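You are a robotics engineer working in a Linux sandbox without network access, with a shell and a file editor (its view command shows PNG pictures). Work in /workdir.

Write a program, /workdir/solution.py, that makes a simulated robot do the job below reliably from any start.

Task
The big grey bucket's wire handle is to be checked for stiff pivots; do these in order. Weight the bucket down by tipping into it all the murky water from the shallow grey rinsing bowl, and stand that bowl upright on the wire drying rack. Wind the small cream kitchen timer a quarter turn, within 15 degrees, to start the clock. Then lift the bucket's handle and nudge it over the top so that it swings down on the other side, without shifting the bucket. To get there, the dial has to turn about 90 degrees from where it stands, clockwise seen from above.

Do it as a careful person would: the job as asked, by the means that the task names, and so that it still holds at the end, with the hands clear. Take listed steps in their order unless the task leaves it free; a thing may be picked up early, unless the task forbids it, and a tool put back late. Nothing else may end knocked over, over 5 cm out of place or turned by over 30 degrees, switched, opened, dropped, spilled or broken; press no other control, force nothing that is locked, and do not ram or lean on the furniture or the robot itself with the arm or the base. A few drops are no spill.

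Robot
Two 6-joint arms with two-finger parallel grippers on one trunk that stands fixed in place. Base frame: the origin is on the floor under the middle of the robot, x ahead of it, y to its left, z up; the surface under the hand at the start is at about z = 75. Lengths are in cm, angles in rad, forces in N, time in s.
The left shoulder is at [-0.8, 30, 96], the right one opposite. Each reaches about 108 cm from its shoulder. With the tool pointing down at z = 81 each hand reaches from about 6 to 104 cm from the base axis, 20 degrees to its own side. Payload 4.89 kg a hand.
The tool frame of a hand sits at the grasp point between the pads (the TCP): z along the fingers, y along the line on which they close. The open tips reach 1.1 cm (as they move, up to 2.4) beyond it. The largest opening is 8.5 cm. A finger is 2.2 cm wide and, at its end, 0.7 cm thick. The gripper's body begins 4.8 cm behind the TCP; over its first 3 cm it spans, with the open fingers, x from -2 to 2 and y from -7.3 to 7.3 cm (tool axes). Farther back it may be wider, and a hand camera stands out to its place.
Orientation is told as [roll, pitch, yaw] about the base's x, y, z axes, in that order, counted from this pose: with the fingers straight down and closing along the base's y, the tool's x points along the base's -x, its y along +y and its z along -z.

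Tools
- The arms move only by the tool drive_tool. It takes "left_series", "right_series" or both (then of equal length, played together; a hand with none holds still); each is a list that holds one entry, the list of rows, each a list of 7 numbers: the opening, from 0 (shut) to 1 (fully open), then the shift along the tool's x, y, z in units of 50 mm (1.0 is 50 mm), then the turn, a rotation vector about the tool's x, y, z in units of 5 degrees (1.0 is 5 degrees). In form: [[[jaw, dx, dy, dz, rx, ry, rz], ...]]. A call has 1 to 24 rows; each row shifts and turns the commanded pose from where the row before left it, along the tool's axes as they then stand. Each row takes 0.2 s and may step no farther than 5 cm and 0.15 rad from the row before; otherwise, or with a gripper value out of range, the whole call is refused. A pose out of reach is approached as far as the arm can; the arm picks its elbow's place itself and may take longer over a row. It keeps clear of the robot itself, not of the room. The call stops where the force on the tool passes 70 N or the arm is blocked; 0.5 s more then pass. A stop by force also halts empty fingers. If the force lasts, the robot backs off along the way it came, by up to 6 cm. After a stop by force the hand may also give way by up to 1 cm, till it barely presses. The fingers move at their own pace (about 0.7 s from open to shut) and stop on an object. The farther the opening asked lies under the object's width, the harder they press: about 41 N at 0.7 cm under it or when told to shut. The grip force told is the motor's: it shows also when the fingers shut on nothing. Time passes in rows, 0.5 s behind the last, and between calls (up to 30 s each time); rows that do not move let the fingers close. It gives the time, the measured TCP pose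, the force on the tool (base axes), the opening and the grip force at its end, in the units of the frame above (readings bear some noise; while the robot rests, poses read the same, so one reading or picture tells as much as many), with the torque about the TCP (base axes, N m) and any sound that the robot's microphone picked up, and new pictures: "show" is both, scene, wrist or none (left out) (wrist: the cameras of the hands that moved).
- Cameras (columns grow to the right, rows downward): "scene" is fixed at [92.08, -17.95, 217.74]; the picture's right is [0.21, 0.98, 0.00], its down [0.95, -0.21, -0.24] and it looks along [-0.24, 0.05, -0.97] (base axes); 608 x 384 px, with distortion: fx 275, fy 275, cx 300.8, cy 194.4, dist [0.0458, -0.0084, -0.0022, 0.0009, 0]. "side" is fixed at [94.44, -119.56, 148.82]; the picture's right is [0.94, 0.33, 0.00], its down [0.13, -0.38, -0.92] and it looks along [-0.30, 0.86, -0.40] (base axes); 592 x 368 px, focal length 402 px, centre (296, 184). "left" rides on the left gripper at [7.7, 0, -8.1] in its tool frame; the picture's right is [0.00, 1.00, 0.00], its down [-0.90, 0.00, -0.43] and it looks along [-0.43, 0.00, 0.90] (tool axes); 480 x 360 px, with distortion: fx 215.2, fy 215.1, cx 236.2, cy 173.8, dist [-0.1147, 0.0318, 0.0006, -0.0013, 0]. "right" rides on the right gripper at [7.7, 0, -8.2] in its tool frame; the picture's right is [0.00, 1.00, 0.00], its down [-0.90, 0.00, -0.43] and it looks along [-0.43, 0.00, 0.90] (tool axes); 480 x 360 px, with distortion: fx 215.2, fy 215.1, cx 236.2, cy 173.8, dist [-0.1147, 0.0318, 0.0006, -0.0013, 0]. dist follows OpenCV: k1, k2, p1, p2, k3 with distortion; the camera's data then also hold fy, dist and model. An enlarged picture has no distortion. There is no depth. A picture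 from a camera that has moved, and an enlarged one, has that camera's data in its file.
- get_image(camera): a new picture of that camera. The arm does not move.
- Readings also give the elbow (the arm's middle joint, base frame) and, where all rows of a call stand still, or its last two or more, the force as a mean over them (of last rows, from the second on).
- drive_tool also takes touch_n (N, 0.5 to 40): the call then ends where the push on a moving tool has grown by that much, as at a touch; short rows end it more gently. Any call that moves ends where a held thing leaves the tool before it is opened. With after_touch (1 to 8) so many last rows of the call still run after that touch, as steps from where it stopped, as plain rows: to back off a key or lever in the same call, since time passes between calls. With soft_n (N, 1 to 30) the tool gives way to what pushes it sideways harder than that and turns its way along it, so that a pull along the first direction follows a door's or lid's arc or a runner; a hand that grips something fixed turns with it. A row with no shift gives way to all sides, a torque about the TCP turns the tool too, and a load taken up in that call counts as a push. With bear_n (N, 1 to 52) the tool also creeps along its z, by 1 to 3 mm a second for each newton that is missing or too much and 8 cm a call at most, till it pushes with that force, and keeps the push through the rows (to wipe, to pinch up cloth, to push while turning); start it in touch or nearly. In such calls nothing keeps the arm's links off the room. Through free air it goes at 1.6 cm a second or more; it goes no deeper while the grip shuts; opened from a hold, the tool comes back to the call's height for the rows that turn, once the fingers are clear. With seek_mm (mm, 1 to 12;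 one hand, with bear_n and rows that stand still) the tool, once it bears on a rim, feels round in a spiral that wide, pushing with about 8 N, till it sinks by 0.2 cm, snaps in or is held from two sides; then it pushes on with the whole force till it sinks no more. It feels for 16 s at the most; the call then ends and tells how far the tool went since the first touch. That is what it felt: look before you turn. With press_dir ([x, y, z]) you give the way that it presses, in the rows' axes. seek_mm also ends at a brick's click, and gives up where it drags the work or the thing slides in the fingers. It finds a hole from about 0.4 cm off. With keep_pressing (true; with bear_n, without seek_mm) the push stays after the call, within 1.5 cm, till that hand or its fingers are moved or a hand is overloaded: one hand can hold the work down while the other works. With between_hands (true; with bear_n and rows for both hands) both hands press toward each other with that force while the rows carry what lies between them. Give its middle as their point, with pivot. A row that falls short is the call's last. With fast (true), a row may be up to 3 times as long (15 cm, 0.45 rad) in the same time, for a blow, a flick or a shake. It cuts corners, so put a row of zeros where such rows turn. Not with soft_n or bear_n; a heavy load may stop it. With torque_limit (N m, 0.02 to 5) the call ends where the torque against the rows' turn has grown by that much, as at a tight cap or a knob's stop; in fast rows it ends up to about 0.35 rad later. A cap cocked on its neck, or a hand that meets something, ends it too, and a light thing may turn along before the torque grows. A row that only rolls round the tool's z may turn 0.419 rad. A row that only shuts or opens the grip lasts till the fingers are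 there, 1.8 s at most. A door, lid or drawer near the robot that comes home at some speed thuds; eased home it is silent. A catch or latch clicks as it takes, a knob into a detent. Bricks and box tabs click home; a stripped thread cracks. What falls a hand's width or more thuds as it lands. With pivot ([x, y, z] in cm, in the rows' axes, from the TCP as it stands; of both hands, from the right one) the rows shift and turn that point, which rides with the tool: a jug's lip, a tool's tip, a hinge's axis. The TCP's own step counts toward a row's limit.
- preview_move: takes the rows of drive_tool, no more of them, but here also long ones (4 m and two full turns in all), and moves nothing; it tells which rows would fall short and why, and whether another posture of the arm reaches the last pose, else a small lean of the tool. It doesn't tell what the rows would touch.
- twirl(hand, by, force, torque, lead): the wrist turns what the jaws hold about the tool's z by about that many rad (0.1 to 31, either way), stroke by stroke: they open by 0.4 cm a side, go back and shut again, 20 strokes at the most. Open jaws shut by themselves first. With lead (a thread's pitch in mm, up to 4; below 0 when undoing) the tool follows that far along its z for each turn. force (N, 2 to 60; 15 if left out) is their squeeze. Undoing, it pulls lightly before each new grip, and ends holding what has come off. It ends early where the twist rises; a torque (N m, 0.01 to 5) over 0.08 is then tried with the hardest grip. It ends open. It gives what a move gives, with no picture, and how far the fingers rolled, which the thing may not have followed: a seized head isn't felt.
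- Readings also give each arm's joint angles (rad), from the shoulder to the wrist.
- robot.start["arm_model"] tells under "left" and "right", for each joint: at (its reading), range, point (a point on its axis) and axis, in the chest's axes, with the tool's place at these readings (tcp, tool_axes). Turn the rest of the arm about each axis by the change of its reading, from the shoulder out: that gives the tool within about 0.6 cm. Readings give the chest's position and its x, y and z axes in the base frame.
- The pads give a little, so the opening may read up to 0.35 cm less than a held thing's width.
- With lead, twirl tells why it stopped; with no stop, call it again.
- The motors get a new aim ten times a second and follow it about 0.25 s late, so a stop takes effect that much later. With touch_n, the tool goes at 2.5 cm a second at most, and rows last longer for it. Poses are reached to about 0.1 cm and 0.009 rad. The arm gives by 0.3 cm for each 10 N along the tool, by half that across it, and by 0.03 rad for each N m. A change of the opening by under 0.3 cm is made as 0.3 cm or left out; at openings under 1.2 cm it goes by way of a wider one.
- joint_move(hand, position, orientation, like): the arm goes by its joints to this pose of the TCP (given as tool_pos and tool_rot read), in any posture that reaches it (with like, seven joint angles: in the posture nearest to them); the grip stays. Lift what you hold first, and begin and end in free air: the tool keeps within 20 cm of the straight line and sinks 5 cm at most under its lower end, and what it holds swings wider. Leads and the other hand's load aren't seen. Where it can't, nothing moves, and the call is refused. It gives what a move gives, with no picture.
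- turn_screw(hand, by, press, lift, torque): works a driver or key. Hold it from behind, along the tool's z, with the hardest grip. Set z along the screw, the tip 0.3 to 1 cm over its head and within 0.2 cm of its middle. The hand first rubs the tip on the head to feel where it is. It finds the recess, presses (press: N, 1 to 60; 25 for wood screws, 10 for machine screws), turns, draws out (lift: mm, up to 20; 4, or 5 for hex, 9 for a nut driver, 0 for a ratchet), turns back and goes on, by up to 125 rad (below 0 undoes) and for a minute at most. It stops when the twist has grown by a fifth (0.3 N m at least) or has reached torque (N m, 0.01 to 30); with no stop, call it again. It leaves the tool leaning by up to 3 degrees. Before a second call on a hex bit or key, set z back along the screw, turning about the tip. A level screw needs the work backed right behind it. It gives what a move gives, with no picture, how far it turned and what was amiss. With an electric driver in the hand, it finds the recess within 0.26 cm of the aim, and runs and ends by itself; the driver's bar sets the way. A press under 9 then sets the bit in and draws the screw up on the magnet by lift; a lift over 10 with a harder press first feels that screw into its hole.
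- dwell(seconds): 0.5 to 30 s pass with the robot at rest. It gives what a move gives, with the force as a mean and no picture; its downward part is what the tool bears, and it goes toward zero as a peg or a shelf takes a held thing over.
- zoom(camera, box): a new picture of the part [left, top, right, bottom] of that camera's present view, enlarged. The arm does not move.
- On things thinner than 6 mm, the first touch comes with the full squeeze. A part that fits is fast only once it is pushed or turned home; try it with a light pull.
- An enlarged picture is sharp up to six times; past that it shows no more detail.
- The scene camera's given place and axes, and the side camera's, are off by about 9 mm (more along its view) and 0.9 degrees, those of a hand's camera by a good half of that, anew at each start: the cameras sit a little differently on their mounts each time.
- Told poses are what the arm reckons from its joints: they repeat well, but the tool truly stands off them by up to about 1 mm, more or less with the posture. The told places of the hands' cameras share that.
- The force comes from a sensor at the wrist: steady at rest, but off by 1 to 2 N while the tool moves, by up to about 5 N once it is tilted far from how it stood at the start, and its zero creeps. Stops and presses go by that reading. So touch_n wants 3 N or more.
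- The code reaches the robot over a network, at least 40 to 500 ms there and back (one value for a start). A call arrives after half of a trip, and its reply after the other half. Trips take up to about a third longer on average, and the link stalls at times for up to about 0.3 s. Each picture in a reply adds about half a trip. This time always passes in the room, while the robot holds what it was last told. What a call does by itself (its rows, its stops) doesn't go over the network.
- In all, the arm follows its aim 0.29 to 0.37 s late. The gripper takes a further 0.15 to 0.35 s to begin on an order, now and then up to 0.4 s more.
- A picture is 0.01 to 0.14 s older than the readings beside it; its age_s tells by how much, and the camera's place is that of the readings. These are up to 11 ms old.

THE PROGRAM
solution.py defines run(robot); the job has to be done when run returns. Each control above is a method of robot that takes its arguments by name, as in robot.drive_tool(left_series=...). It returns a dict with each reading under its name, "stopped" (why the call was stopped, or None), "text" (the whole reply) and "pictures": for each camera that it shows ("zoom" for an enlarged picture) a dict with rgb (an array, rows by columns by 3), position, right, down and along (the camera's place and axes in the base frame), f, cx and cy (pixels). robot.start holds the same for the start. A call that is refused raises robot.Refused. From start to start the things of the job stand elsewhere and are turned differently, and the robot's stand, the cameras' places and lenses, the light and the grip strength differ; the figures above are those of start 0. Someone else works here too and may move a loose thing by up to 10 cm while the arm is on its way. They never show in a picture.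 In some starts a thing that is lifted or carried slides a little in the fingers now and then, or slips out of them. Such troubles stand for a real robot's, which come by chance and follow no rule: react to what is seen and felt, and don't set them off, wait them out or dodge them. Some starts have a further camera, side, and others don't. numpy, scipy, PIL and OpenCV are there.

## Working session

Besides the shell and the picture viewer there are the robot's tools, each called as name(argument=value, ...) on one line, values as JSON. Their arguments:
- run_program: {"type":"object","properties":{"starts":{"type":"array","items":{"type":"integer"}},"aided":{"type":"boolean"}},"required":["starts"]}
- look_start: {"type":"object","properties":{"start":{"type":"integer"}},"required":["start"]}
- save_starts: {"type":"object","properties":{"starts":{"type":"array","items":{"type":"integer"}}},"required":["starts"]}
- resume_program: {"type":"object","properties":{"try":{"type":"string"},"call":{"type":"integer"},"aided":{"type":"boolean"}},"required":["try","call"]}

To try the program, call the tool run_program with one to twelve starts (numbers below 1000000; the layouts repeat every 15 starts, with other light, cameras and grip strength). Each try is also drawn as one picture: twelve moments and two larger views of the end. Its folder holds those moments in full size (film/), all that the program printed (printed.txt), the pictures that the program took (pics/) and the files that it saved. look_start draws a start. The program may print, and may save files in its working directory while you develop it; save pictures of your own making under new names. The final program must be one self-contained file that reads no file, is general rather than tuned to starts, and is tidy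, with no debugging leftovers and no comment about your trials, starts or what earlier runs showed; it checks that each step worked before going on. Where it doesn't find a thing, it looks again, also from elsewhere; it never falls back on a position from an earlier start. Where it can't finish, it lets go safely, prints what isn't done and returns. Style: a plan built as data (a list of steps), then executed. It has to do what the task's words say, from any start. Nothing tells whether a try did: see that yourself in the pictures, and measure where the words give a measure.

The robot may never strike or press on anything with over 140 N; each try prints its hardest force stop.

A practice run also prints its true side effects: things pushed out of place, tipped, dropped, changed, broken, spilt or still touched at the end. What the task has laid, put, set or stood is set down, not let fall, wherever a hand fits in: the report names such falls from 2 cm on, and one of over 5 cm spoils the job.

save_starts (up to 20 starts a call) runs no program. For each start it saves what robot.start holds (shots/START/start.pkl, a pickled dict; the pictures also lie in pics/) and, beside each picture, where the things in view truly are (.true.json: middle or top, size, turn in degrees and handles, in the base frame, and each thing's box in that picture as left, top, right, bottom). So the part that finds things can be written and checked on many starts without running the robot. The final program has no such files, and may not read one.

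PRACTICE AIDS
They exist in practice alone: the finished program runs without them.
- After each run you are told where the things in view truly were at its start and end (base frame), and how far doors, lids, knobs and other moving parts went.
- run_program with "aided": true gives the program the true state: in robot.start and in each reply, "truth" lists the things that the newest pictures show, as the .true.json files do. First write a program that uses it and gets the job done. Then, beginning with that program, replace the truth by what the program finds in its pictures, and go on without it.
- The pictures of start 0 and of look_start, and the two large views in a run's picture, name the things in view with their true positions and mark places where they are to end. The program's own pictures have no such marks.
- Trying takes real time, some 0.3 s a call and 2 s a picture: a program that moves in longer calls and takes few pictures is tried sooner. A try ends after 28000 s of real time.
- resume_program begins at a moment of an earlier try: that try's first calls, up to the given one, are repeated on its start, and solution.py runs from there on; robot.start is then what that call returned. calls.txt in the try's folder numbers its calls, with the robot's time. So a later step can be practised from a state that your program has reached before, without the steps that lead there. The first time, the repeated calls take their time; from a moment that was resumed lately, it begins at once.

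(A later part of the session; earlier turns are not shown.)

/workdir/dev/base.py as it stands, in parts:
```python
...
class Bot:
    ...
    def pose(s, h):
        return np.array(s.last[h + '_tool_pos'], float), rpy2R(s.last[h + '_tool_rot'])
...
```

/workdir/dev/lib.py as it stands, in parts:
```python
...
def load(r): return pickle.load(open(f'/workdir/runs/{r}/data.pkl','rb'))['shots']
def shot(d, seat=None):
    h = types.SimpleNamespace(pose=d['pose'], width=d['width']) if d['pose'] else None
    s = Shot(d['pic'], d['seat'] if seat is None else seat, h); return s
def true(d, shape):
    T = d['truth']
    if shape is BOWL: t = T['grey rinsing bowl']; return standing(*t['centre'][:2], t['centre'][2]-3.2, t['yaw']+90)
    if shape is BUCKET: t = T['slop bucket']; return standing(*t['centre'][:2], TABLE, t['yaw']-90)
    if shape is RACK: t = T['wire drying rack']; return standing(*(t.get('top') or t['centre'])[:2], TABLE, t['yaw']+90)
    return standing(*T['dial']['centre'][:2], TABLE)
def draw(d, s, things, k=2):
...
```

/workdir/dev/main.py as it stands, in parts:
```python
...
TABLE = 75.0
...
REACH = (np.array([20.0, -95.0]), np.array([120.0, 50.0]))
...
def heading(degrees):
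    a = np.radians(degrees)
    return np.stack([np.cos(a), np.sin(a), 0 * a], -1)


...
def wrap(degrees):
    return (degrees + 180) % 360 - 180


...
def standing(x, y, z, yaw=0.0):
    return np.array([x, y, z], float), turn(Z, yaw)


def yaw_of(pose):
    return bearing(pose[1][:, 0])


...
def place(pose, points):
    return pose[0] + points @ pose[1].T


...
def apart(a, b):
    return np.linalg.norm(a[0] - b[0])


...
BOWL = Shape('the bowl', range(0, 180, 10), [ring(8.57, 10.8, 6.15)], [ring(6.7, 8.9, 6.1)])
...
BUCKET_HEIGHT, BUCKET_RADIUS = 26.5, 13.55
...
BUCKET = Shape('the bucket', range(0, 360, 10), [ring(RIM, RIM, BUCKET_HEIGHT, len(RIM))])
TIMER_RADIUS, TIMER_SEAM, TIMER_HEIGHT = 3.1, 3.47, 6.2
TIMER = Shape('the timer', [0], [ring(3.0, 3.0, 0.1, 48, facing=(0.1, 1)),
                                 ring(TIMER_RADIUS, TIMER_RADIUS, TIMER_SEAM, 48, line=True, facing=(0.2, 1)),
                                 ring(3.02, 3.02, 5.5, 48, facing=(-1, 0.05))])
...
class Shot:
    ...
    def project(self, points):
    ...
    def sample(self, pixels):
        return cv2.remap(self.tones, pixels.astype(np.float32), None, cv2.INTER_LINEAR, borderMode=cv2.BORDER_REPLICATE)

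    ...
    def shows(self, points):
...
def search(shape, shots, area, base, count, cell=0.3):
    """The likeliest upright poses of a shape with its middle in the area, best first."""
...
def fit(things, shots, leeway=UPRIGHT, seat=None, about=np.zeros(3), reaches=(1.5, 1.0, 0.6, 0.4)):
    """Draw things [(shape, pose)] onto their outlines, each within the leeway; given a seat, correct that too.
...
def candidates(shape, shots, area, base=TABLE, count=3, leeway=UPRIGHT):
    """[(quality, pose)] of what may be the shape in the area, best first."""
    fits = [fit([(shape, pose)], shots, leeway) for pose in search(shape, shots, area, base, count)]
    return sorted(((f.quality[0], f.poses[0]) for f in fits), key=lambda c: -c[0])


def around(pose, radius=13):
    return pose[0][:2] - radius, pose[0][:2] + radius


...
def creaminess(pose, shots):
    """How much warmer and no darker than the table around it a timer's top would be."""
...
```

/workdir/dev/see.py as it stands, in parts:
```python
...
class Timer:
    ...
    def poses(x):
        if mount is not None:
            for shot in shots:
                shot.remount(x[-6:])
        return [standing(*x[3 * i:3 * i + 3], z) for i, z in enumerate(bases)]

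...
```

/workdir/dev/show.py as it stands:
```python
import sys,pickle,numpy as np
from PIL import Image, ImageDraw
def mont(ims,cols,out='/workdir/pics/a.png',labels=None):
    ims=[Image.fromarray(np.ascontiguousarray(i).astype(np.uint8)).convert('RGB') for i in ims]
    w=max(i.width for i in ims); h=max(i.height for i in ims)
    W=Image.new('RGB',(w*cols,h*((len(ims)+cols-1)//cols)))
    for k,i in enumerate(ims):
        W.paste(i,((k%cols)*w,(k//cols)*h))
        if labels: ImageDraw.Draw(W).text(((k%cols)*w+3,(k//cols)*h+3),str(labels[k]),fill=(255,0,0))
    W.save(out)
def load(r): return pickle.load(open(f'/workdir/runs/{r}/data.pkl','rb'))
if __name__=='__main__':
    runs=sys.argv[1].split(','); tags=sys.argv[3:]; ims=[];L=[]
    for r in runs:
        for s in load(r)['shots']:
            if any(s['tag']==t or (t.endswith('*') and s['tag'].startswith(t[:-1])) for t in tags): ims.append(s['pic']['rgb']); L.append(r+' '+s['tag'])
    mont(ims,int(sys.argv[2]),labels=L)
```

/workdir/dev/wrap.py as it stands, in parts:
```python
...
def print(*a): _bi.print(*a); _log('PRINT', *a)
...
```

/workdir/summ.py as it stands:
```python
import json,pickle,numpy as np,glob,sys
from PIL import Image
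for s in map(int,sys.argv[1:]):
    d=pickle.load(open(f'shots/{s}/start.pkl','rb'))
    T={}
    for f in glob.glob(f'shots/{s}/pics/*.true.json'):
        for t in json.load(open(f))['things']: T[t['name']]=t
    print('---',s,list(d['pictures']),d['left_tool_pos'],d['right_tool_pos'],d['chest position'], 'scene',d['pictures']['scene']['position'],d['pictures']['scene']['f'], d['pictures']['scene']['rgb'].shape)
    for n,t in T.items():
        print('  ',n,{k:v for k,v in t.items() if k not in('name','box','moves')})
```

```bash
cd /workdir/dev; python summ.py 014; sed -n '/== swing/,$p' ../runs/014_start53/log.txt | cut -c1-200 | head -30
```

```text
014_start32 | sv2 0.69/0.80/0.80 | bowl3 q0.61 e0.3 | bkt2 q0.35 e0.4 | rack1 q0.66 e0.2 | tim2 q0.67 e0.3 | rb7 q0.52 e0.2 | push1 q0.65 e0.7 | watch q0.55 e0.9 sag3 | tick7 0.52 | dial 87.34  0.97 | dial 93.1   0.96 | hc 0.40/0.37 | prev3
014_start33 | sv4 0.71/0.81/0.80 | bowl3 q0.56 e0.3 | bkt2 q0.43 e0.3 | rack1 q0.70 e0.0 | tim1 q0.73 e0.2 | rb6 q0.50 e0.3 | push1 q0.60 e0.1 | watch q0.44 e0.5 sag3 | tick6 0.52 | dial 90.74  0.95 | hc 0.41/0.40 | prev6
014_start34 | sv2 0.68/0.67/0.71 | bowl3 q0.46 e0.3 | bkt2 q0.54 e0.2 | rack1 q0.51 e0.1 | tim1 q0.61 e0.2 | rb6 q0.53 e0.3 | push1 q0.64 e0.1 | watch q0.42 e0.5 sag8 | tick6 0.55 | dial 88.44  0.96 | hc 0.37/0.32 | prev5
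014_start36 | sv4 0.59/0.76/0.74 | bowl3 q0.63 e0.2 | bkt2 q0.58 e0.5 | rack1 q0.66 e0.2 | tim1 q0.78 e0.1 | rb6 q0.51 e0.2 | push1 q0.74 e0.3 | watch q0.50 e0.5 sag2 | tick6 0.51 | dial 92.89  0.98 | hc 0.31/0.37 | prev5
014_start37 | sv2 0.67/0.59/0.78 | bowl3 q0.64 e0.2 | bkt2 q0.40 e0.4 | rack1 q0.65 e0.3 | tim1 q0.57 e0.1 | rb6 q0.42 e0.2 | push1 q0.61 e0.3 | watch q0.46 e0.4 sag2 | tick6 0.52 | dial 93.9   0.93 | hc 0.35/0.27 | prev3
014_start39 | sv2 0.76/0.78/0.72 | bowl3 q0.61 e0.3 | bkt2 q0.53 e0.3 | rack1 q0.70 e0.2 | tim1 q0.75 e0.1 | rb6 q0.53 e0.3 | push1 q0.72 e0.3 | watch q0.50 e0.7 sag3 | tick6 0.44 | dial 92.4   0.92 | hc 0.16/0.32 | prev5
014_start40 | sv2 0.63/0.62/0.65 | bowl3 q0.53 e0.3 | bkt2 q0.40 e0.6 | rack1 q0.74 e0.1 | tim1 q0.64 e0.1 | rb12 q0.28 e93.7 NONE | push1 q0.58 e0.2 | watch q0.42 e0.7 sag9 | tick12 0.01 | dial 93.11  0.94 | hc 0.43/0.41 | prev16
014_start41 | sv2 0.68/0.71/0.84 | bowl3 q0.43 e1.0 | bkt2 q0.58 e0.2 | rack1 q0.80 e0.1 | tim1 q0.60 e0.1 | rb12 q0.30 e49.4 NONE | push1 q0.73 e0.1 | watch q0.45 e0.3 sag6 | tick12 0.00 | dial 94.27  0.97 | hc 0.30/0.34 | prev9
014_start42 | sv2 0.81/0.70/0.84 | bowl3 q0.77 e0.2 | bkt2 q0.46 e0.2 | rack1 q0.67 e0.0 | tim1 q0.81 e0.2 | rb6 q0.64 e0.2 | push1 q0.75 e0.1 | watch q0.43 e0.5 sag8 | tick6 0.49 | dial 90.33  0.98 | hc 0.41/0.34 | prev8
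014_start53 | sv2 0.65/0.65/0.68 | bowl3 q0.71 e0.3 | bkt2 q0.47 e0.9 | rack1 q0.68 e0.2 | tim1 q0.69 e0.0 | rb6 q0.35 e0.3 | watch q0.47 e0.4 sag2 | tick6 0.54 | dial 94.14  0.97 | hc 0.00/-9.00/-0.02/0.00/0.00/0.00 | prev12
       186.7 PRINT swing the bucket's handle over: the bucket's handle not found
       221.3 PRINT swing the bucket's handle over: the bucket's handle not found
       256.7 PRINT swing the bucket's handle over: the bucket's handle not found
       264.1 PRINT not done: swing the bucket's handle over; take the hands clear
 160.8 == swing the bucket's handle over
 174.3   fit see_handle [38] | bucket q0.57 err [0.06 0.16] yaw 145.6 seat [ 0.39 -0.07 -0.25] [-0.27 -0.3   0.69]
 176.5   fit see_handle [39] | bucket q0.33 err [0.06 0.16] yaw 145.6 seat [ 1.03 -0.05 -0.73] [-0.15 -0.61  0.67]
 178.7   fit see_handle [40] | bucket q0.44 err [0.06 0.16] yaw 145.6 seat [0.36 0.17 0.14] [-0.14 -0.67  0.67]
 181.5   fit see_handle [41] | bucket q0.45 err [0.06 0.16] yaw 145.6 seat [ 0.36 -0.08 -0.76] [-0.11 -0.63  0.68]
 181.5   see_handle -31 None contrast 0.00
 186.7   preview: left hand would fall short: row 3, 4, 5 (row 3: the arm can't take that pose from this posture; short by 14.1 cm and 0.4
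 186.7   preview: left hand would fall short: row 4, 5 (row 4: joint 6 at its end (1 is at the shoulder); short by 22.1 cm and 1.134 rad; 
 186.7   preview: left hand would fall short: row 3, 4, 5 (row 3: the arm can't take that pose from this posture; short by 7.9 cm and 0.22
 186.7   preview: left hand would fall short: row 3, 4, 5 (row 3: the arm can't take that pose from this posture; short by 8.1 cm and 0.41
 186.7   preview: left hand would fall short: row 3, 4, 5 (row 3: the arm can't take that pose from this posture; short by 11.7 cm and 0.2
 186.7   preview: left hand would fall short: row 3, 4, 5 (row 3: the arm can't take that pose from this posture; short by 11.8 cm and 0.6
 186.7   preview: left hand would fall short: row 4, 5 (row 4: the arm would meet the robot's body; short by 24.6 cm and 0.855 rad; anothe
 186.7   preview: left hand would fall short: row 4, 5 (row 4: the arm would meet the robot's body; short by 24.5 cm and 1.169 rad; anothe
 186.7   see_handle 149 None contrast -9.00
 186.7 PRINT swing the bucket's handle over: the bucket's handle not found
 186.7 == end False cpu 0.8 w 8.47
 186.7 == step back
 190.5 == end True cpu 0.0 w 8.47
 190.5 == swing the bucket's handle over
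 198.7   preview: right hand would fall short: row 4, 5 (row 4: joint 3 at its end (1 is at the shoulder); short by 2.1 cm and 0.122 rad; 
 198.7   preview: right hand would fall short: row 4, 5 (row 4: joint 3 at its end (1 is at the shoulder); short by 4.7 cm and 0.908 rad; 
 203.2   fit see_handle [44] | bucket q0.35 err [0.04 0.14] yaw 165.9 seat [ 0.38 -0.06 -0.91] [-0.13 -0.63  0.67]
 205.4   fit see_handle [45] | bucket q0.32 err [0.04 0.14] yaw 165.9 seat [ 0.36  0.16 -0.76] [-0.14 -1.44  0.68]
 208.2   fit see_handle [46] | bucket q0.51 err [0.04 0.14] yaw 165.9 seat [ 0.39 -0.06 -0.89] [-0.14 -0.62  0.66]
 208.2   see_handle -11 None contrast -0.02
 214.1   fit see_handle [47] | bucket q0.47 err [0.04 0.14] yaw 165.9 seat [ 0.37  1.43 -0.28] [ 1.38 -0.68  0.64]
 216.3   fit see_handle [48] | bucket q0.19 err [0.04 0.14] yaw 165.9 seat [ 1.22 -0.09 -3.05] [-0.1  -0.62  0.68]
 218.5   fit see_handle [49] | bucket q0.32 err [0.04 0.14] yaw 165.9 seat [ 0.02  0.51 -0.74] [-0.11 -0.66  0.7 ]
 221.3   fit see_handle [50] | bucket q0.27 err [0.04 0.14] yaw 165.9 seat [ 1.01 -0.08 -1.28] [-0.12 -0.63  0.67]
```

```bash
cd /workdir/dev; cat > t4.py <<'E'
from lib import *
ims=[]
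D=load('014_start53')
for i in (36,37,42,43,1,2):
    d=D[i]; s=shot(d,D[36]['seat']); ims.append(draw(d,s,[(BUCKET,true(d if d['truth'].get('slop bucket') else D[36],BUCKET))],1.3))
mont(ims,3)
E
python t4.py; grep survey ../runs/014_start3[36]/log.txt | cut -c20-260;  sed -n '/== find the timer/,/== end/p' ../runs/014_start40/log.txt | cut -c1-160 | head -24
```

```text
/log.txt:  30.4   fit survey_table [3, 4, 5] | bowl q0.33 err [0.79 0.44 0.  ] yaw 15.9 tilt 0.0/0 | bucket q0.51 err [ 0.29 -0.04] yaw 11.1 | rack q0.39 err [ -8.16 -61.22] yaw -0.2 seat [ 0.35 -0.19  0.19] [-0.33  0.06  0.44]
/log.txt:  30.4   fit survey_table [3, 4, 5] | bowl q0.39 err [0.67 0.84 0.  ] yaw 18.9 tilt 0.0/0 | bucket q0.71 err [0.05 0.1 ] yaw 2.3 | rack q0.78 err [ 0.2  -0.12] yaw 0.3 seat [ 0.33 -0.3   0.61] [-0.28  0.63  0.32]
/log.txt:  67.1   fit survey_table [8, 9, 10] | bowl q0.72 err [0.24 0.03 0.  ] yaw 0.1 tilt 0.0/0 | bucket q0.79 err [0.04 0.02] yaw 0.7 | rack q0.80 err [ 0.13 -0.12] yaw 0.4 seat [ 0.18 -0.25  0.66] [-0.13  0.75  0.37]
/log.txt:  67.1   fit survey_table [8, 9, 10] | bowl q0.71 err [0.24 0.03 0.  ] yaw 0.2 tilt 0.0/0 | bucket q0.81 err [0.05 0.02] yaw 0.5 | rack q0.80 err [ 0.13 -0.12] yaw 0.4 seat [ 0.16 -0.24  0.67] [-0.12  0.77  0.37]
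/log.txt:  67.1   fit survey_table [11] | bowl q0.49 err [0.24 0.03 0.  ] yaw 0.2 tilt 0.0/0 | bucket q0.64 err [0.05 0.02] yaw 0.5 | rack q0.71 err [ 0.13 -0.12] yaw 0.4 seat [ 0.02 -0.02 -0.33] [-0.28 -0.33 -0.  ]
/log.txt:  33.0   fit survey_table [3, 4, 5] | bowl q0.35 err [0.44 0.96 0.  ] yaw 18.8 tilt 0.0/0 | bucket q0.67 err [-0.18  0.27] yaw 1.8 | rack q0.77 err [-0.1 -0.1] yaw 0.3 seat [-0.03 -0.17 -0.26] [-0.26 -0.02 -0.05]
/log.txt:  33.0   fit survey_table [3, 4, 5] | bowl q0.31 err [0.56 0.98 0.  ] yaw 19.8 tilt 0.0/0 | bucket q0.67 err [-0.21  0.23] yaw 1.8 | rack q0.77 err [-0.1 -0.1] yaw 0.4 seat [-0.1  -0.22 -0.21] [-0.29  0.07 -0.04]
/log.txt:  69.6   fit survey_table [8, 9, 10] | bowl q0.61 err [-0.09  0.02  0.  ] yaw 0.7 tilt 0.0/0 | bucket q0.75 err [-0.15  0.03] yaw 1.3 | rack q0.71 err [-0.24 -0.12] yaw -0.1 seat [-0.41 -0.16 -0.04] [-0.08  0.29  0.13]
/log.txt:  69.6   fit survey_table [8, 9, 10] | bowl q0.59 err [-0.12  0.01  0.  ] yaw 0.3 tilt 0.0/0 | bucket q0.76 err [-0.15  0.03] yaw 1.1 | rack q0.74 err [-0.23 -0.11] yaw 0.1 seat [-0.42 -0.14 -0.04] [-0.05  0.31  0.14]
/log.txt:  69.6   fit survey_table [11] | bowl q0.66 err [-0.12  0.01  0.  ] yaw 0.3 tilt 0.0/0 | bucket q0.69 err [-0.15  0.03] yaw 1.1 | rack q0.79 err [-0.23 -0.11] yaw 0.1 seat [ 0.05  0.   -0.18] [-1.36  0.86  0.22]
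 119.1 == find the timer and read its dial
 124.5   refind read_band timer [23] [0.31 0.12 0.26] err [27.85 28.69] yaw 0.0
 124.5   fit read_band [24] | timer q0.28 err [27.97 28.79] yaw 0.0
 124.5   tick_strength 0.05548163932304546
 124.5   preview: right hand would fall short: row 2, 3, 4, 5 (row 2: joint 3 at its end (1 is at the shoulder); short by 5.4 cm and 0.0 r
 124.5   preview: right hand would fall short: row 3, 4, 5 (row 3: joint 3 at its end (1 is at the shoulder); short by 13.2 cm and 1.658 r
 124.5   preview: right hand would fall short: row 3, 4, 5 (row 3: joint 3 at its end (1 is at the shoulder); short by 12.4 cm and 0.262 r
 124.5   preview: right hand would fall short: row 2, 3, 4, 5 (row 2: joint 6 at its end (1 is at the shoulder); short by 7.0 cm and 0.925
 130.3   refind read_band timer [25] [0.16 0.46 0.38] err [64.39 68.1 ] yaw 0.0
 130.3   fit read_band [26] | timer q0.34 err [64.23 67.99] yaw 0.0
 130.3   tick_strength 0.10194724898104261
 135.5   refind read_band timer [27] [0.09 0.17 0.35] err [26.83 18.26] yaw 0.0
 135.5   fit read_band [28] | timer q0.26 err [26.85 18.15] yaw 0.0
 135.5   tick_strength 0.018779433051741574
 135.5   preview: right hand would fall short: row 2, 3, 4, 5 (row 2: joint 6 at its end (1 is at the shoulder); short by 1.1 cm and 0.122
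 154.6   preview: right hand would fall short: row 4, 5 (row 4: joint 3 at its end (1 is at the shoulder); short by 3.0 cm and 0.052 rad; 
 154.6   preview: right hand would fall short: row 4, 5 (row 4: joint 6 at its end (1 is at the shoulder); short by 9.7 cm and 1.902 rad; 
 164.9   refind read_band timer [34] [0.24 0.28 0.2 ] None
 164.9   fit read_band [35] | timer q0.33 err [28.08 28.73] yaw 0.0
 164.9   tick_strength 0.006431459159654526
 168.9   refind read_band timer [36] [0.34 0.36 0.19] err [ 0.23 41.59] yaw 0.0
 168.9   fit read_band [37] | timer q0.29 err [ 0.13 41.85] yaw 0.0
 168.9   tick_strength 0.06749872027467096
 168.9   preview: right hand would fall short: row 3, 4, 5 (row 3: joint 3 at its end (1 is at the shoulder); short by 16.2 cm and 0.0 rad
```

View /workdir/pics/a.png

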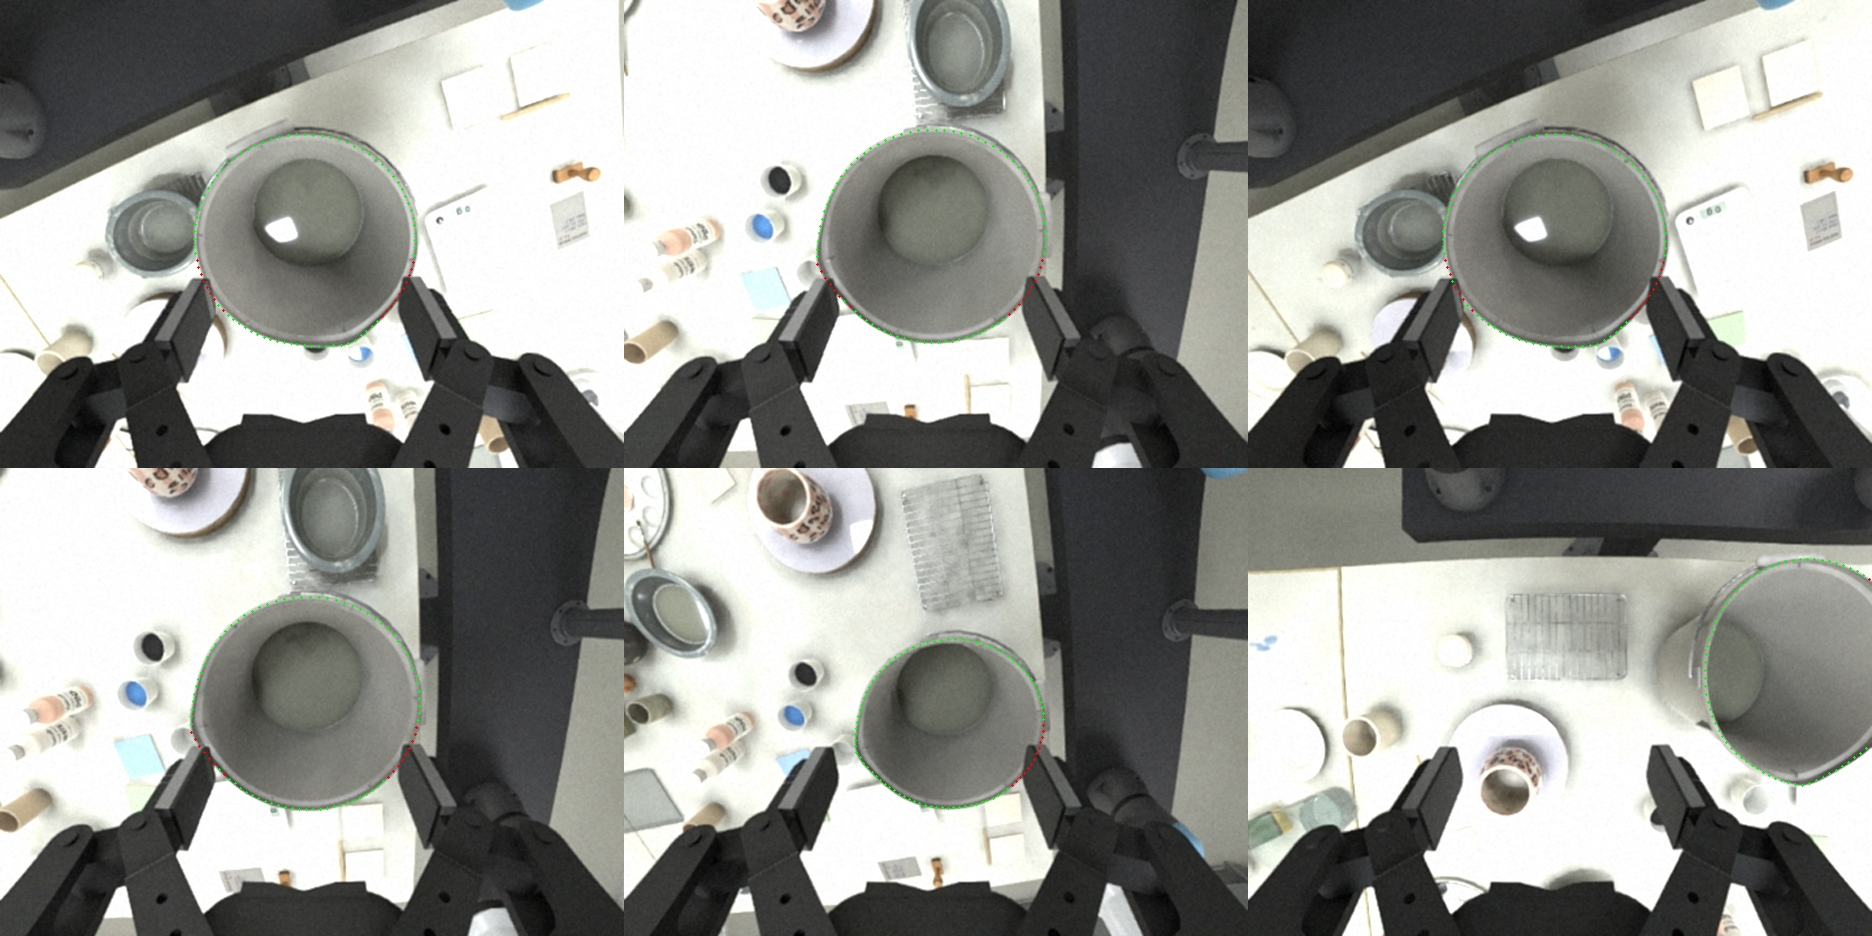

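```bash
cd /workdir/dev; cat > t5.py <<'E'
from lib import *
import glob,time,sys
runs=[p.split('/')[-1] for p in sorted(glob.glob('/workdir/runs/01[34]*'))]
def e(p,t,sym=180): return '%4.1f/%4.0f'%(np.linalg.norm((p[0]-t[0])[:2]), wrap((yaw_of(p)-yaw_of(t))*360/sym)*sym/360)
for r in runs:
    D=load(r); seat=[d for d in D if d['tag'].startswith('look<find_again')][0]['seat']
    S=[shot(d,seat) for d in D[:6]]; d=D[6]
    tb=true(D[5],BOWL); o=[r]
    for name,sh in (('ex',BOWL),('noex',BOWL._replace(extra=()))):
        p=search(sh,S,around(tb),TABLE,1)[0]; f=fit([(BOWL,p)],S); o+=[name,e(p,tb),'->',e(f.poses[0],tb),'q%.2f'%f.quality[0]]
    f=fit([(BOWL,tb)],S); o+=['true q%.2f'%f.quality[0]]
    tt=true(D[-1],TIMER)
    C=candidates(TIMER,S,REACH,count=10); C=[(q,creaminess(p,S),np.linalg.norm(p[0]-tt[0])) for q,p in C]
    o+=['timer',[(i,round(q,2),round(float(c),2)) for i,(q,c,dd) in enumerate(C) if dd<2],'best other %.2f'%max(q+2*c for q,c,dd in C if dd>2),'true q%.2f c%.2f'%(fit([(TIMER,tt)],S).quality[0],creaminess(tt,S)),sum(bool(s.shows(tt[0]+3*Z)) for s in S)]
    print(*o)
E
python t5.py
```

```text
013_start30 ex  0.3/   0 ->  0.2/   2 q0.66 noex  2.5/  30 ->  2.2/  27 q0.30 true q0.67 timer [(0, np.float64(0.38), 0.08)] best other 0.41 true q0.42 c0.08 4
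013_start31 ex  0.3/   0 ->  0.2/  -1 q0.69 noex  2.2/  30 ->  2.2/  26 q0.36 true q0.70 timer [(0, np.float64(0.5), 0.07)] best other 0.27 true q0.44 c0.07 4
013_start35 ex  0.3/  10 ->  1.0/  21 q0.32 noex  0.2/   0 ->  0.1/   0 q0.62 true q0.64 timer [(0, np.float64(0.44), 0.06)] best other 0.36 true q0.56 c0.06 3
013_start38 ex  0.1/   0 ->  0.2/   0 q0.73 noex  2.2/  20 ->  2.2/  14 q0.36 true q0.74 timer [(0, np.float64(0.57), 0.08)] best other 0.41 true q0.53 c0.09 4
014_start32 ex  0.2/   0 ->  0.0/   0 q0.69 noex  2.2/  30 ->  2.3/  23 q0.43 true q0.70 timer [(0, np.float64(0.58), 0.09)] best other 0.27 true q0.60 c0.09 4
014_start33 ex  0.3/   0 ->  0.2/   0 q0.68 noex  1.9/  30 ->  2.0/  20 q0.38 true q0.69 timer [(0, np.float64(0.58), 0.07)] best other 0.32 true q0.58 c0.07 4
014_start34 ex  0.2/   0 ->  0.2/  -0 q0.69 noex  2.2/  30 ->  2.1/  26 q0.36 true q0.67 timer [(0, np.float64(0.55), 0.09)] best other 0.34 true q0.53 c0.09 3
014_start36 ex  0.2/   0 ->  0.9/  20 q0.38 noex  0.2/  10 ->  0.9/  21 q0.33 true q0.64 timer [(0, np.float64(0.53), 0.1)] best other 0.23 true q0.49 c0.10 4
014_start37 ex  0.2/   0 ->  0.2/   1 q0.69 noex  0.4/   0 ->  0.2/   1 q0.69 true q0.68 timer [(1, np.float64(0.45), 0.05)] best other 0.26 true q0.39 c0.06 3
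014_start39 ex  0.2/   0 ->  0.1/   1 q0.78 noex  2.2/  30 ->  2.4/  28 q0.44 true q0.75 timer [(0, np.float64(0.56), 0.08)] best other 0.24 true q0.60 c0.08 4
014_start40 ex  0.2/   0 ->  0.1/   1 q0.64 noex  2.5/  30 ->  2.4/  22 q0.33 true q0.62 timer [] best other 0.23 true q0.48 c0.04 4
014_start41 ex  0.3/   0 ->  0.2/  -1 q0.70 noex  2.0/  20 ->  1.6/  27 q0.35 true q0.70 timer [] best other 0.34 true q0.54 c-0.12 4
014_start42 ex  0.2/   0 ->  0.1/  -0 q0.79 noex  2.2/  30 ->  2.1/  24 q0.43 true q0.79 timer [(0, np.float64(0.65), 0.03)] best other 0.47 true q0.65 c0.03 4
014_start53 ex  0.3/   0 ->  0.2/   1 q0.62 noex  2.2/  30 ->  2.2/  23 q0.40 true q0.59 timer [(0, np.float64(0.52), 0.0)] best other 0.31 true q0.48 c0.00 4
```

```bash
cd /workdir/dev; cat > t6.py <<'E'
from lib import *
import glob,time,sys
runs=[p.split('/')[-1] for p in sorted(glob.glob('/workdir/runs/01[34]*'))]
ims=[]
for r in runs:
    D=load(r); seat=[d for d in D if d['tag'].startswith('look<find_again')][0]['seat']
    S=[shot(d,seat) for d in D[:7] if d['pose']]
    tt=true(D[-1],TIMER)
    spots = np.array([heading(np.arange(0, 360, 30)) * r + z * Z for r, z in ((1.3, TIMER_HEIGHT), (6.5, 0))]) + tt[0]
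    o=[]
    for s in S:
        if s.shows(spots[0]).all():
            top,table=np.median(s.sample(s.project(spots)),1); l=top-table; o.append('%5.2f %5.2f %5.2f |'%(l[0]-l[2],l.mean(),l[0]-l[1]))
    C=search(TIMER,S,REACH,TABLE,60); rank=[i for i,p in enumerate(C) if apart(p,tt)<2]
    print(r,*o,rank)
    if r[-2:] in('40','41','53'): ims+=[D[i]['pic']['rgb'] for i in (0,2,3,4)]
mont(ims,4)
E
python t6.py
```

```text
013_start30  0.06  0.07  0.01 |  0.09  0.07  0.02 |  0.07  0.08  0.02 |  0.10  0.10  0.03 | [3]
013_start31  0.06  0.14  0.02 |  0.08  0.12  0.02 |  0.07  0.13  0.02 |  0.10  0.12  0.03 | [1]
013_start35  0.03  0.11 -0.01 |  0.06  0.10 -0.01 |  0.07  0.11  0.02 | [1]
013_start38  0.07  0.13  0.03 |  0.09  0.11  0.02 |  0.09  0.12  0.03 |  0.08  0.08  0.04 | [1]
014_start32  0.09  0.11  0.03 |  0.10  0.10  0.03 |  0.09  0.09  0.03 |  0.07  0.10  0.03 | [1]
014_start33  0.08  0.08  0.02 |  0.07  0.06  0.02 |  0.06  0.10  0.01 |  0.08  0.05  0.02 | [4]
014_start34  0.09  0.10  0.03 |  0.10  0.10  0.03 |  0.09  0.09  0.03 | [1]
014_start36  0.10  0.10  0.04 |  0.10  0.09  0.04 |  0.11  0.12  0.03 |  0.11  0.11  0.04 | [3]
014_start37  0.06  0.16  0.02 |  0.08  0.13  0.02 |  0.05  0.12 -0.01 | [0]
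014_start39  0.07  0.13  0.03 |  0.08  0.12  0.04 |  0.08  0.11  0.04 |  0.11  0.15  0.04 | [1]
014_start40  0.03  0.02 -0.01 |  0.04  0.02 -0.00 |  0.04  0.03 -0.00 |  0.04  0.03 -0.00 | [11]
014_start41 -0.11  0.07 -0.06 | -0.16  0.08 -0.04 | -0.13  0.06 -0.04 | -0.11  0.07 -0.03 | [22]
014_start42  0.03  0.12  0.01 |  0.02  0.11 -0.02 |  0.04  0.10  0.00 |  0.06  0.14  0.02 | [1]
014_start53 -0.02  0.07  0.01 | -0.03  0.02  0.01 |  0.02  0.08  0.01 |  0.09  0.10  0.02 | [1]
```

View /workdir/pics/a.png

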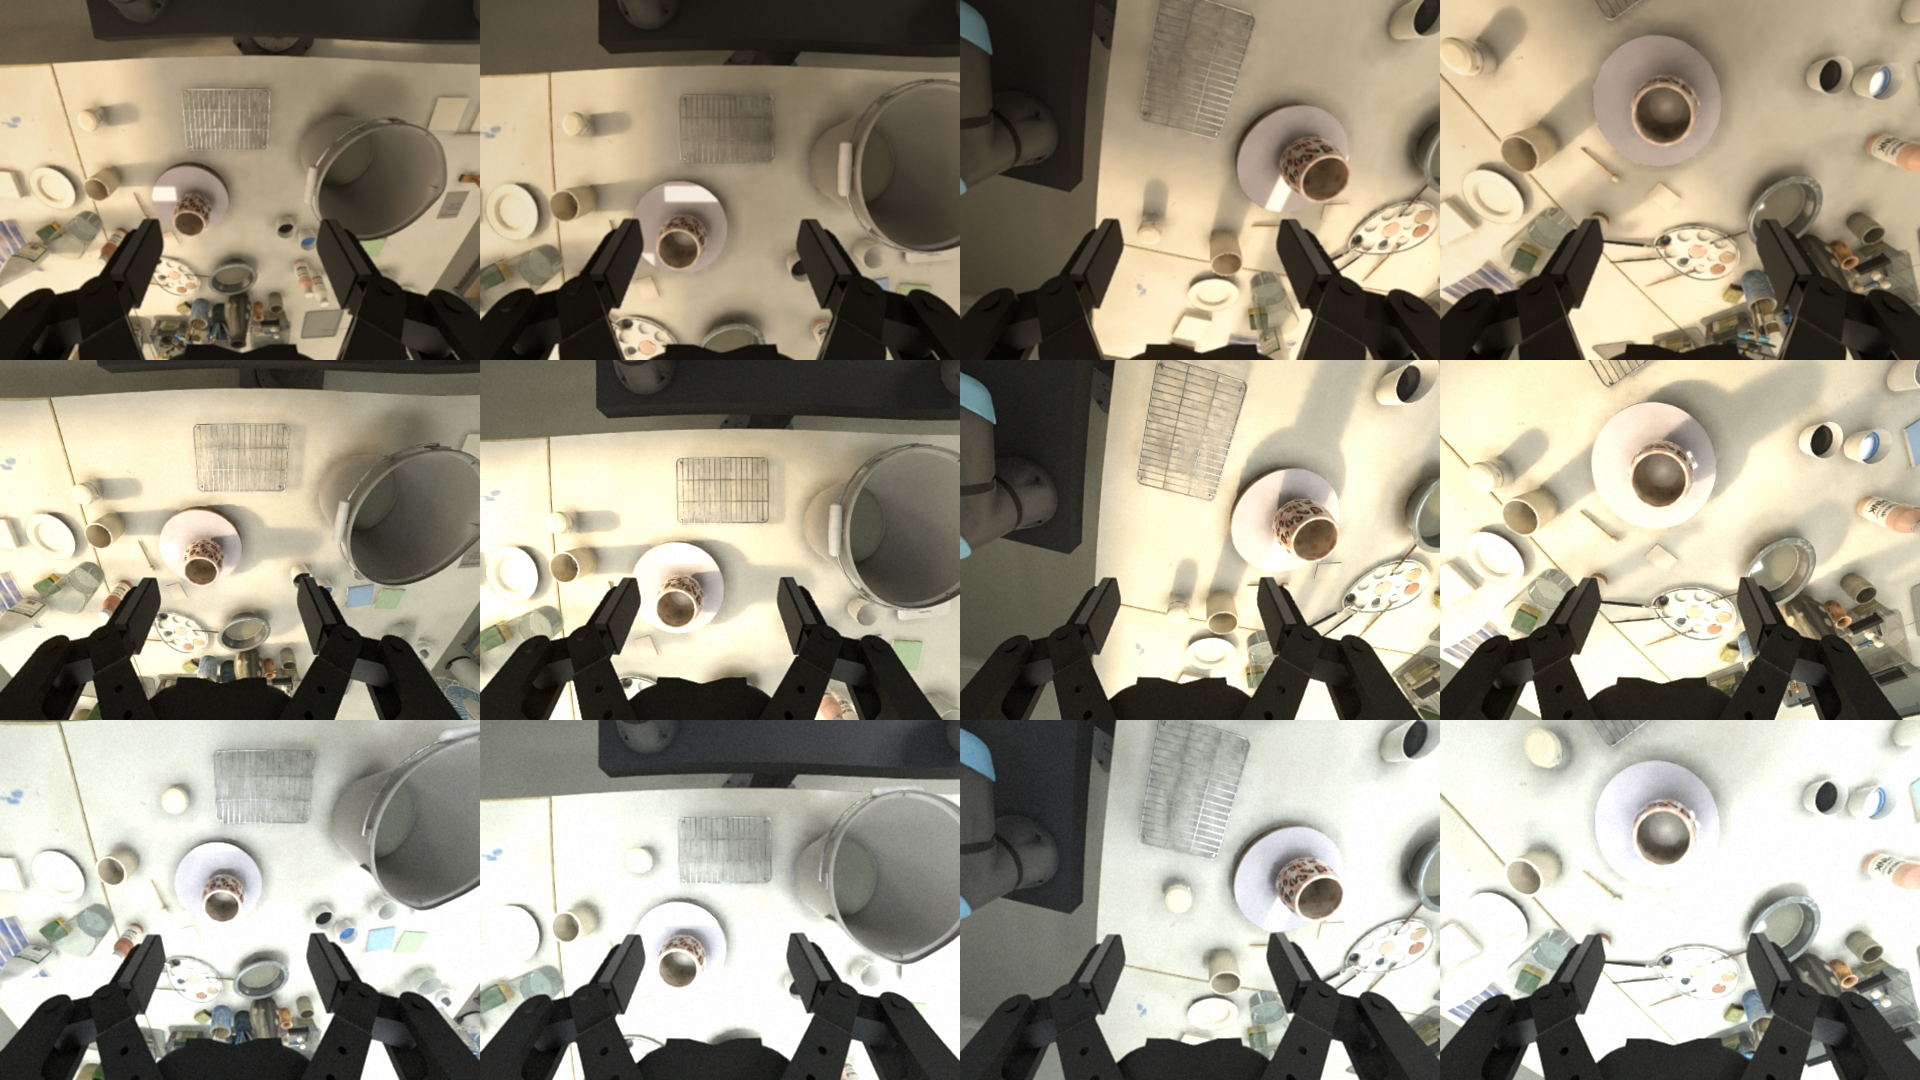

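```bash
cd /workdir/dev; cat > t6.py <<'E'
from lib import *
import glob,time,sys
runs=[p.split('/')[-1] for p in sorted(glob.glob('/workdir/runs/01[34]*'))]
def paleness(pose, shots):
    spots = np.array([heading(np.arange(0, 360, 30)) * r + z * Z for r, z in ((1.5, TIMER_HEIGHT), (6.5, 0))]) + pose[0]
    leads=[]
    for shot in shots:
        if shot.shows(spots[0]).all():
            top, table = shot.sample(shot.project(spots)).mean(-1)
            leads.append(np.percentile(top,20)-np.median(table))
    return np.median(leads) if leads else -1
for r in runs:
    D=load(r); seat=[d for d in D if d['tag'].startswith('look<find_again')][0]['seat']
    S=[shot(d,seat) for d in D[:7] if d['pose']]
    tt=true(D[-1],TIMER); t=time.time()
    C=[p for p in search(TIMER,S,REACH,TABLE,80) if paleness(p,S)>-0.08]; n=len(C)
    F=[fit([(TIMER,p)],S,reaches=(1.0,.6,.4)) for p in C]
    F=sorted([(f.quality[0],paleness(f.poses[0],S),f.poses[0]) for f in F],key=lambda c:-c[0])
    print(r,n,'%.1fs'%(time.time()-t),*['%s%.2f/%.2f(%d,%d)'%('*' if apart(p,tt)<2 else '',q,c,*p[0][:2]) for q,c,p in F[:4]])
    tb=true(D[-1],BUCKET); top=[shot(d) for d in D if 'measure_bucket' in d['tag']][:2]
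    o=[]
    for sh in (top,S,top+S):
        t=time.time()
        q=np.array([fit([(BUCKET,standing(*tb[0],yaw_of(tb)+y))],sh,reaches=(0.5,0.4)).quality[0] for y in range(0,360,20)])
        o.append('%.2f vs %.2f (%.1fs)'%(q[[0,1,-1]].max(),q[2:-1].max(),time.time()-t))
    print('    bucket',*o)
E
python t6.py
```

```text
013_start30 46 4.4s *0.36/0.07(41,-62) 0.36/-0.03(48,-22) 0.34/-0.05(110,-42) 0.33/0.00(112,-34)
    bucket 0.54 vs 0.56 (0.2s) 0.61 vs 0.67 (0.3s) 0.52 vs 0.55 (0.4s)
013_start31 38 4.1s *0.43/0.12(44,-41) 0.41/-0.04(42,-31) 0.39/-0.01(42,-25) 0.37/-0.01(42,-20)
    bucket 0.56 vs 0.58 (0.2s) 0.70 vs 0.69 (0.3s) 0.57 vs 0.54 (0.5s)
013_start35 35 3.8s *0.47/0.10(37,-40) 0.37/-0.00(43,-25) 0.33/-0.03(43,-20) 0.33/0.06(107,-39)
    bucket 0.66 vs 0.59 (0.2s) 0.75 vs 0.76 (0.3s) 0.78 vs 0.68 (0.4s)
013_start38 34 3.5s *0.46/0.11(40,-45) 0.38/0.03(106,-39) 0.38/-0.02(43,-26) 0.38/-0.02(37,-25)
    bucket 0.73 vs 0.66 (0.2s) 0.73 vs 0.70 (0.3s) 0.72 vs 0.66 (0.5s)
014_start32 37 4.0s *0.44/0.09(39,-46) 0.41/-0.01(43,-23) 0.40/-0.07(104,-42) 0.37/0.05(106,-34)
    bucket 0.64 vs 0.61 (0.2s) 0.77 vs 0.76 (0.3s) 0.73 vs 0.68 (0.4s)
014_start33 33 4.0s *0.58/0.06(36,-57) 0.43/-0.03(43,-27) 0.36/-0.04(38,-31) 0.36/-0.05(43,-31)
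    bucket 0.66 vs 0.61 (0.2s) 0.77 vs 0.73 (0.4s) 0.74 vs 0.68 (0.5s)
014_start34 37 3.6s *0.55/0.10(32,-45) 0.37/-0.05(111,-39) 0.36/-0.01(48,-21) 0.36/-0.06(37,-17)
    bucket 0.61 vs 0.59 (0.2s) 0.63 vs 0.68 (0.3s) 0.70 vs 0.59 (0.5s)
014_start36 34 3.9s *0.54/0.07(40,-54) 0.35/0.03(106,-39) 0.35/-0.01(43,-26) 0.33/-0.04(38,-25)
    bucket 0.68 vs 0.64 (0.3s) 0.71 vs 0.68 (0.3s) 0.74 vs 0.68 (0.5s)
014_start37 36 3.5s *0.36/0.12(39,-39) 0.36/-0.02(104,-42) 0.31/-0.09(43,-26) 0.31/-0.06(107,-34)
    bucket 0.67 vs 0.63 (0.2s) 0.69 vs 0.65 (0.3s) 0.64 vs 0.63 (0.4s)
014_start39 33 3.5s *0.60/0.12(44,-51) 0.51/-0.05(107,-34) 0.45/-0.04(105,-42) 0.42/-0.01(43,-20)
    bucket 0.56 vs 0.59 (0.2s) 0.77 vs 0.76 (0.3s) 0.64 vs 0.66 (0.4s)
014_start40 33 3.4s *0.48/0.02(36,-62) 0.29/-0.04(43,-22) 0.28/-0.03(43,-28) 0.25/0.12(100,-43)
    bucket 0.62 vs 0.59 (0.2s) 0.62 vs 0.61 (0.3s) 0.60 vs 0.58 (0.4s)
014_start41 33 3.5s *0.52/0.06(45,-66) 0.37/-0.04(38,-31) 0.35/-0.04(38,-18) 0.33/-0.04(43,-22)
    bucket 0.73 vs 0.62 (0.2s) 0.73 vs 0.73 (0.3s) 0.77 vs 0.71 (0.4s)
014_start42 38 3.6s *0.66/0.11(50,-50) 0.50/-0.05(43,-14) 0.47/-0.03(43,-17) 0.46/-0.01(42,-26)
    bucket 0.73 vs 0.66 (0.2s) 0.72 vs 0.67 (0.3s) 0.75 vs 0.68 (0.4s)
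014_start53 37 3.4s *0.52/0.08(40,-44) 0.32/-0.05(107,-39) 0.30/-0.10(32,-18) 0.29/-0.03(43,-20)
    bucket 0.66 vs 0.63 (0.2s) 0.62 vs 0.53 (0.3s) 0.63 vs 0.60 (0.4s)
```

```bash
cd /workdir/dev; cat > t7.py <<'E'
from lib import *
ims=[]
for r in ('013_start30','013_start31','014_start39','014_start53','014_start40'):
    D=load(r); tb=true(D[-1],BUCKET); top=[shot(d) for d in D if 'measure_bucket' in d['tag']][:2]
    b=fit([(BUCKET,tb)],top).poses[0]; b=(b[0],tb[1])
    for s in top:
        P=place(b,heading(np.arange(-90,270,0.25))*np.arange(16.5,11.5,-.04)[:,None,None]+BUCKET_HEIGHT*Z)
        im=np.clip(np.exp(s.sample(s.project(P)))-15,0,255); im[~s.shows(P)]*=[1,.5,.5]; ims.append(im)
mont(ims,1)
E
python t7.py
```

```text
(no output)
```

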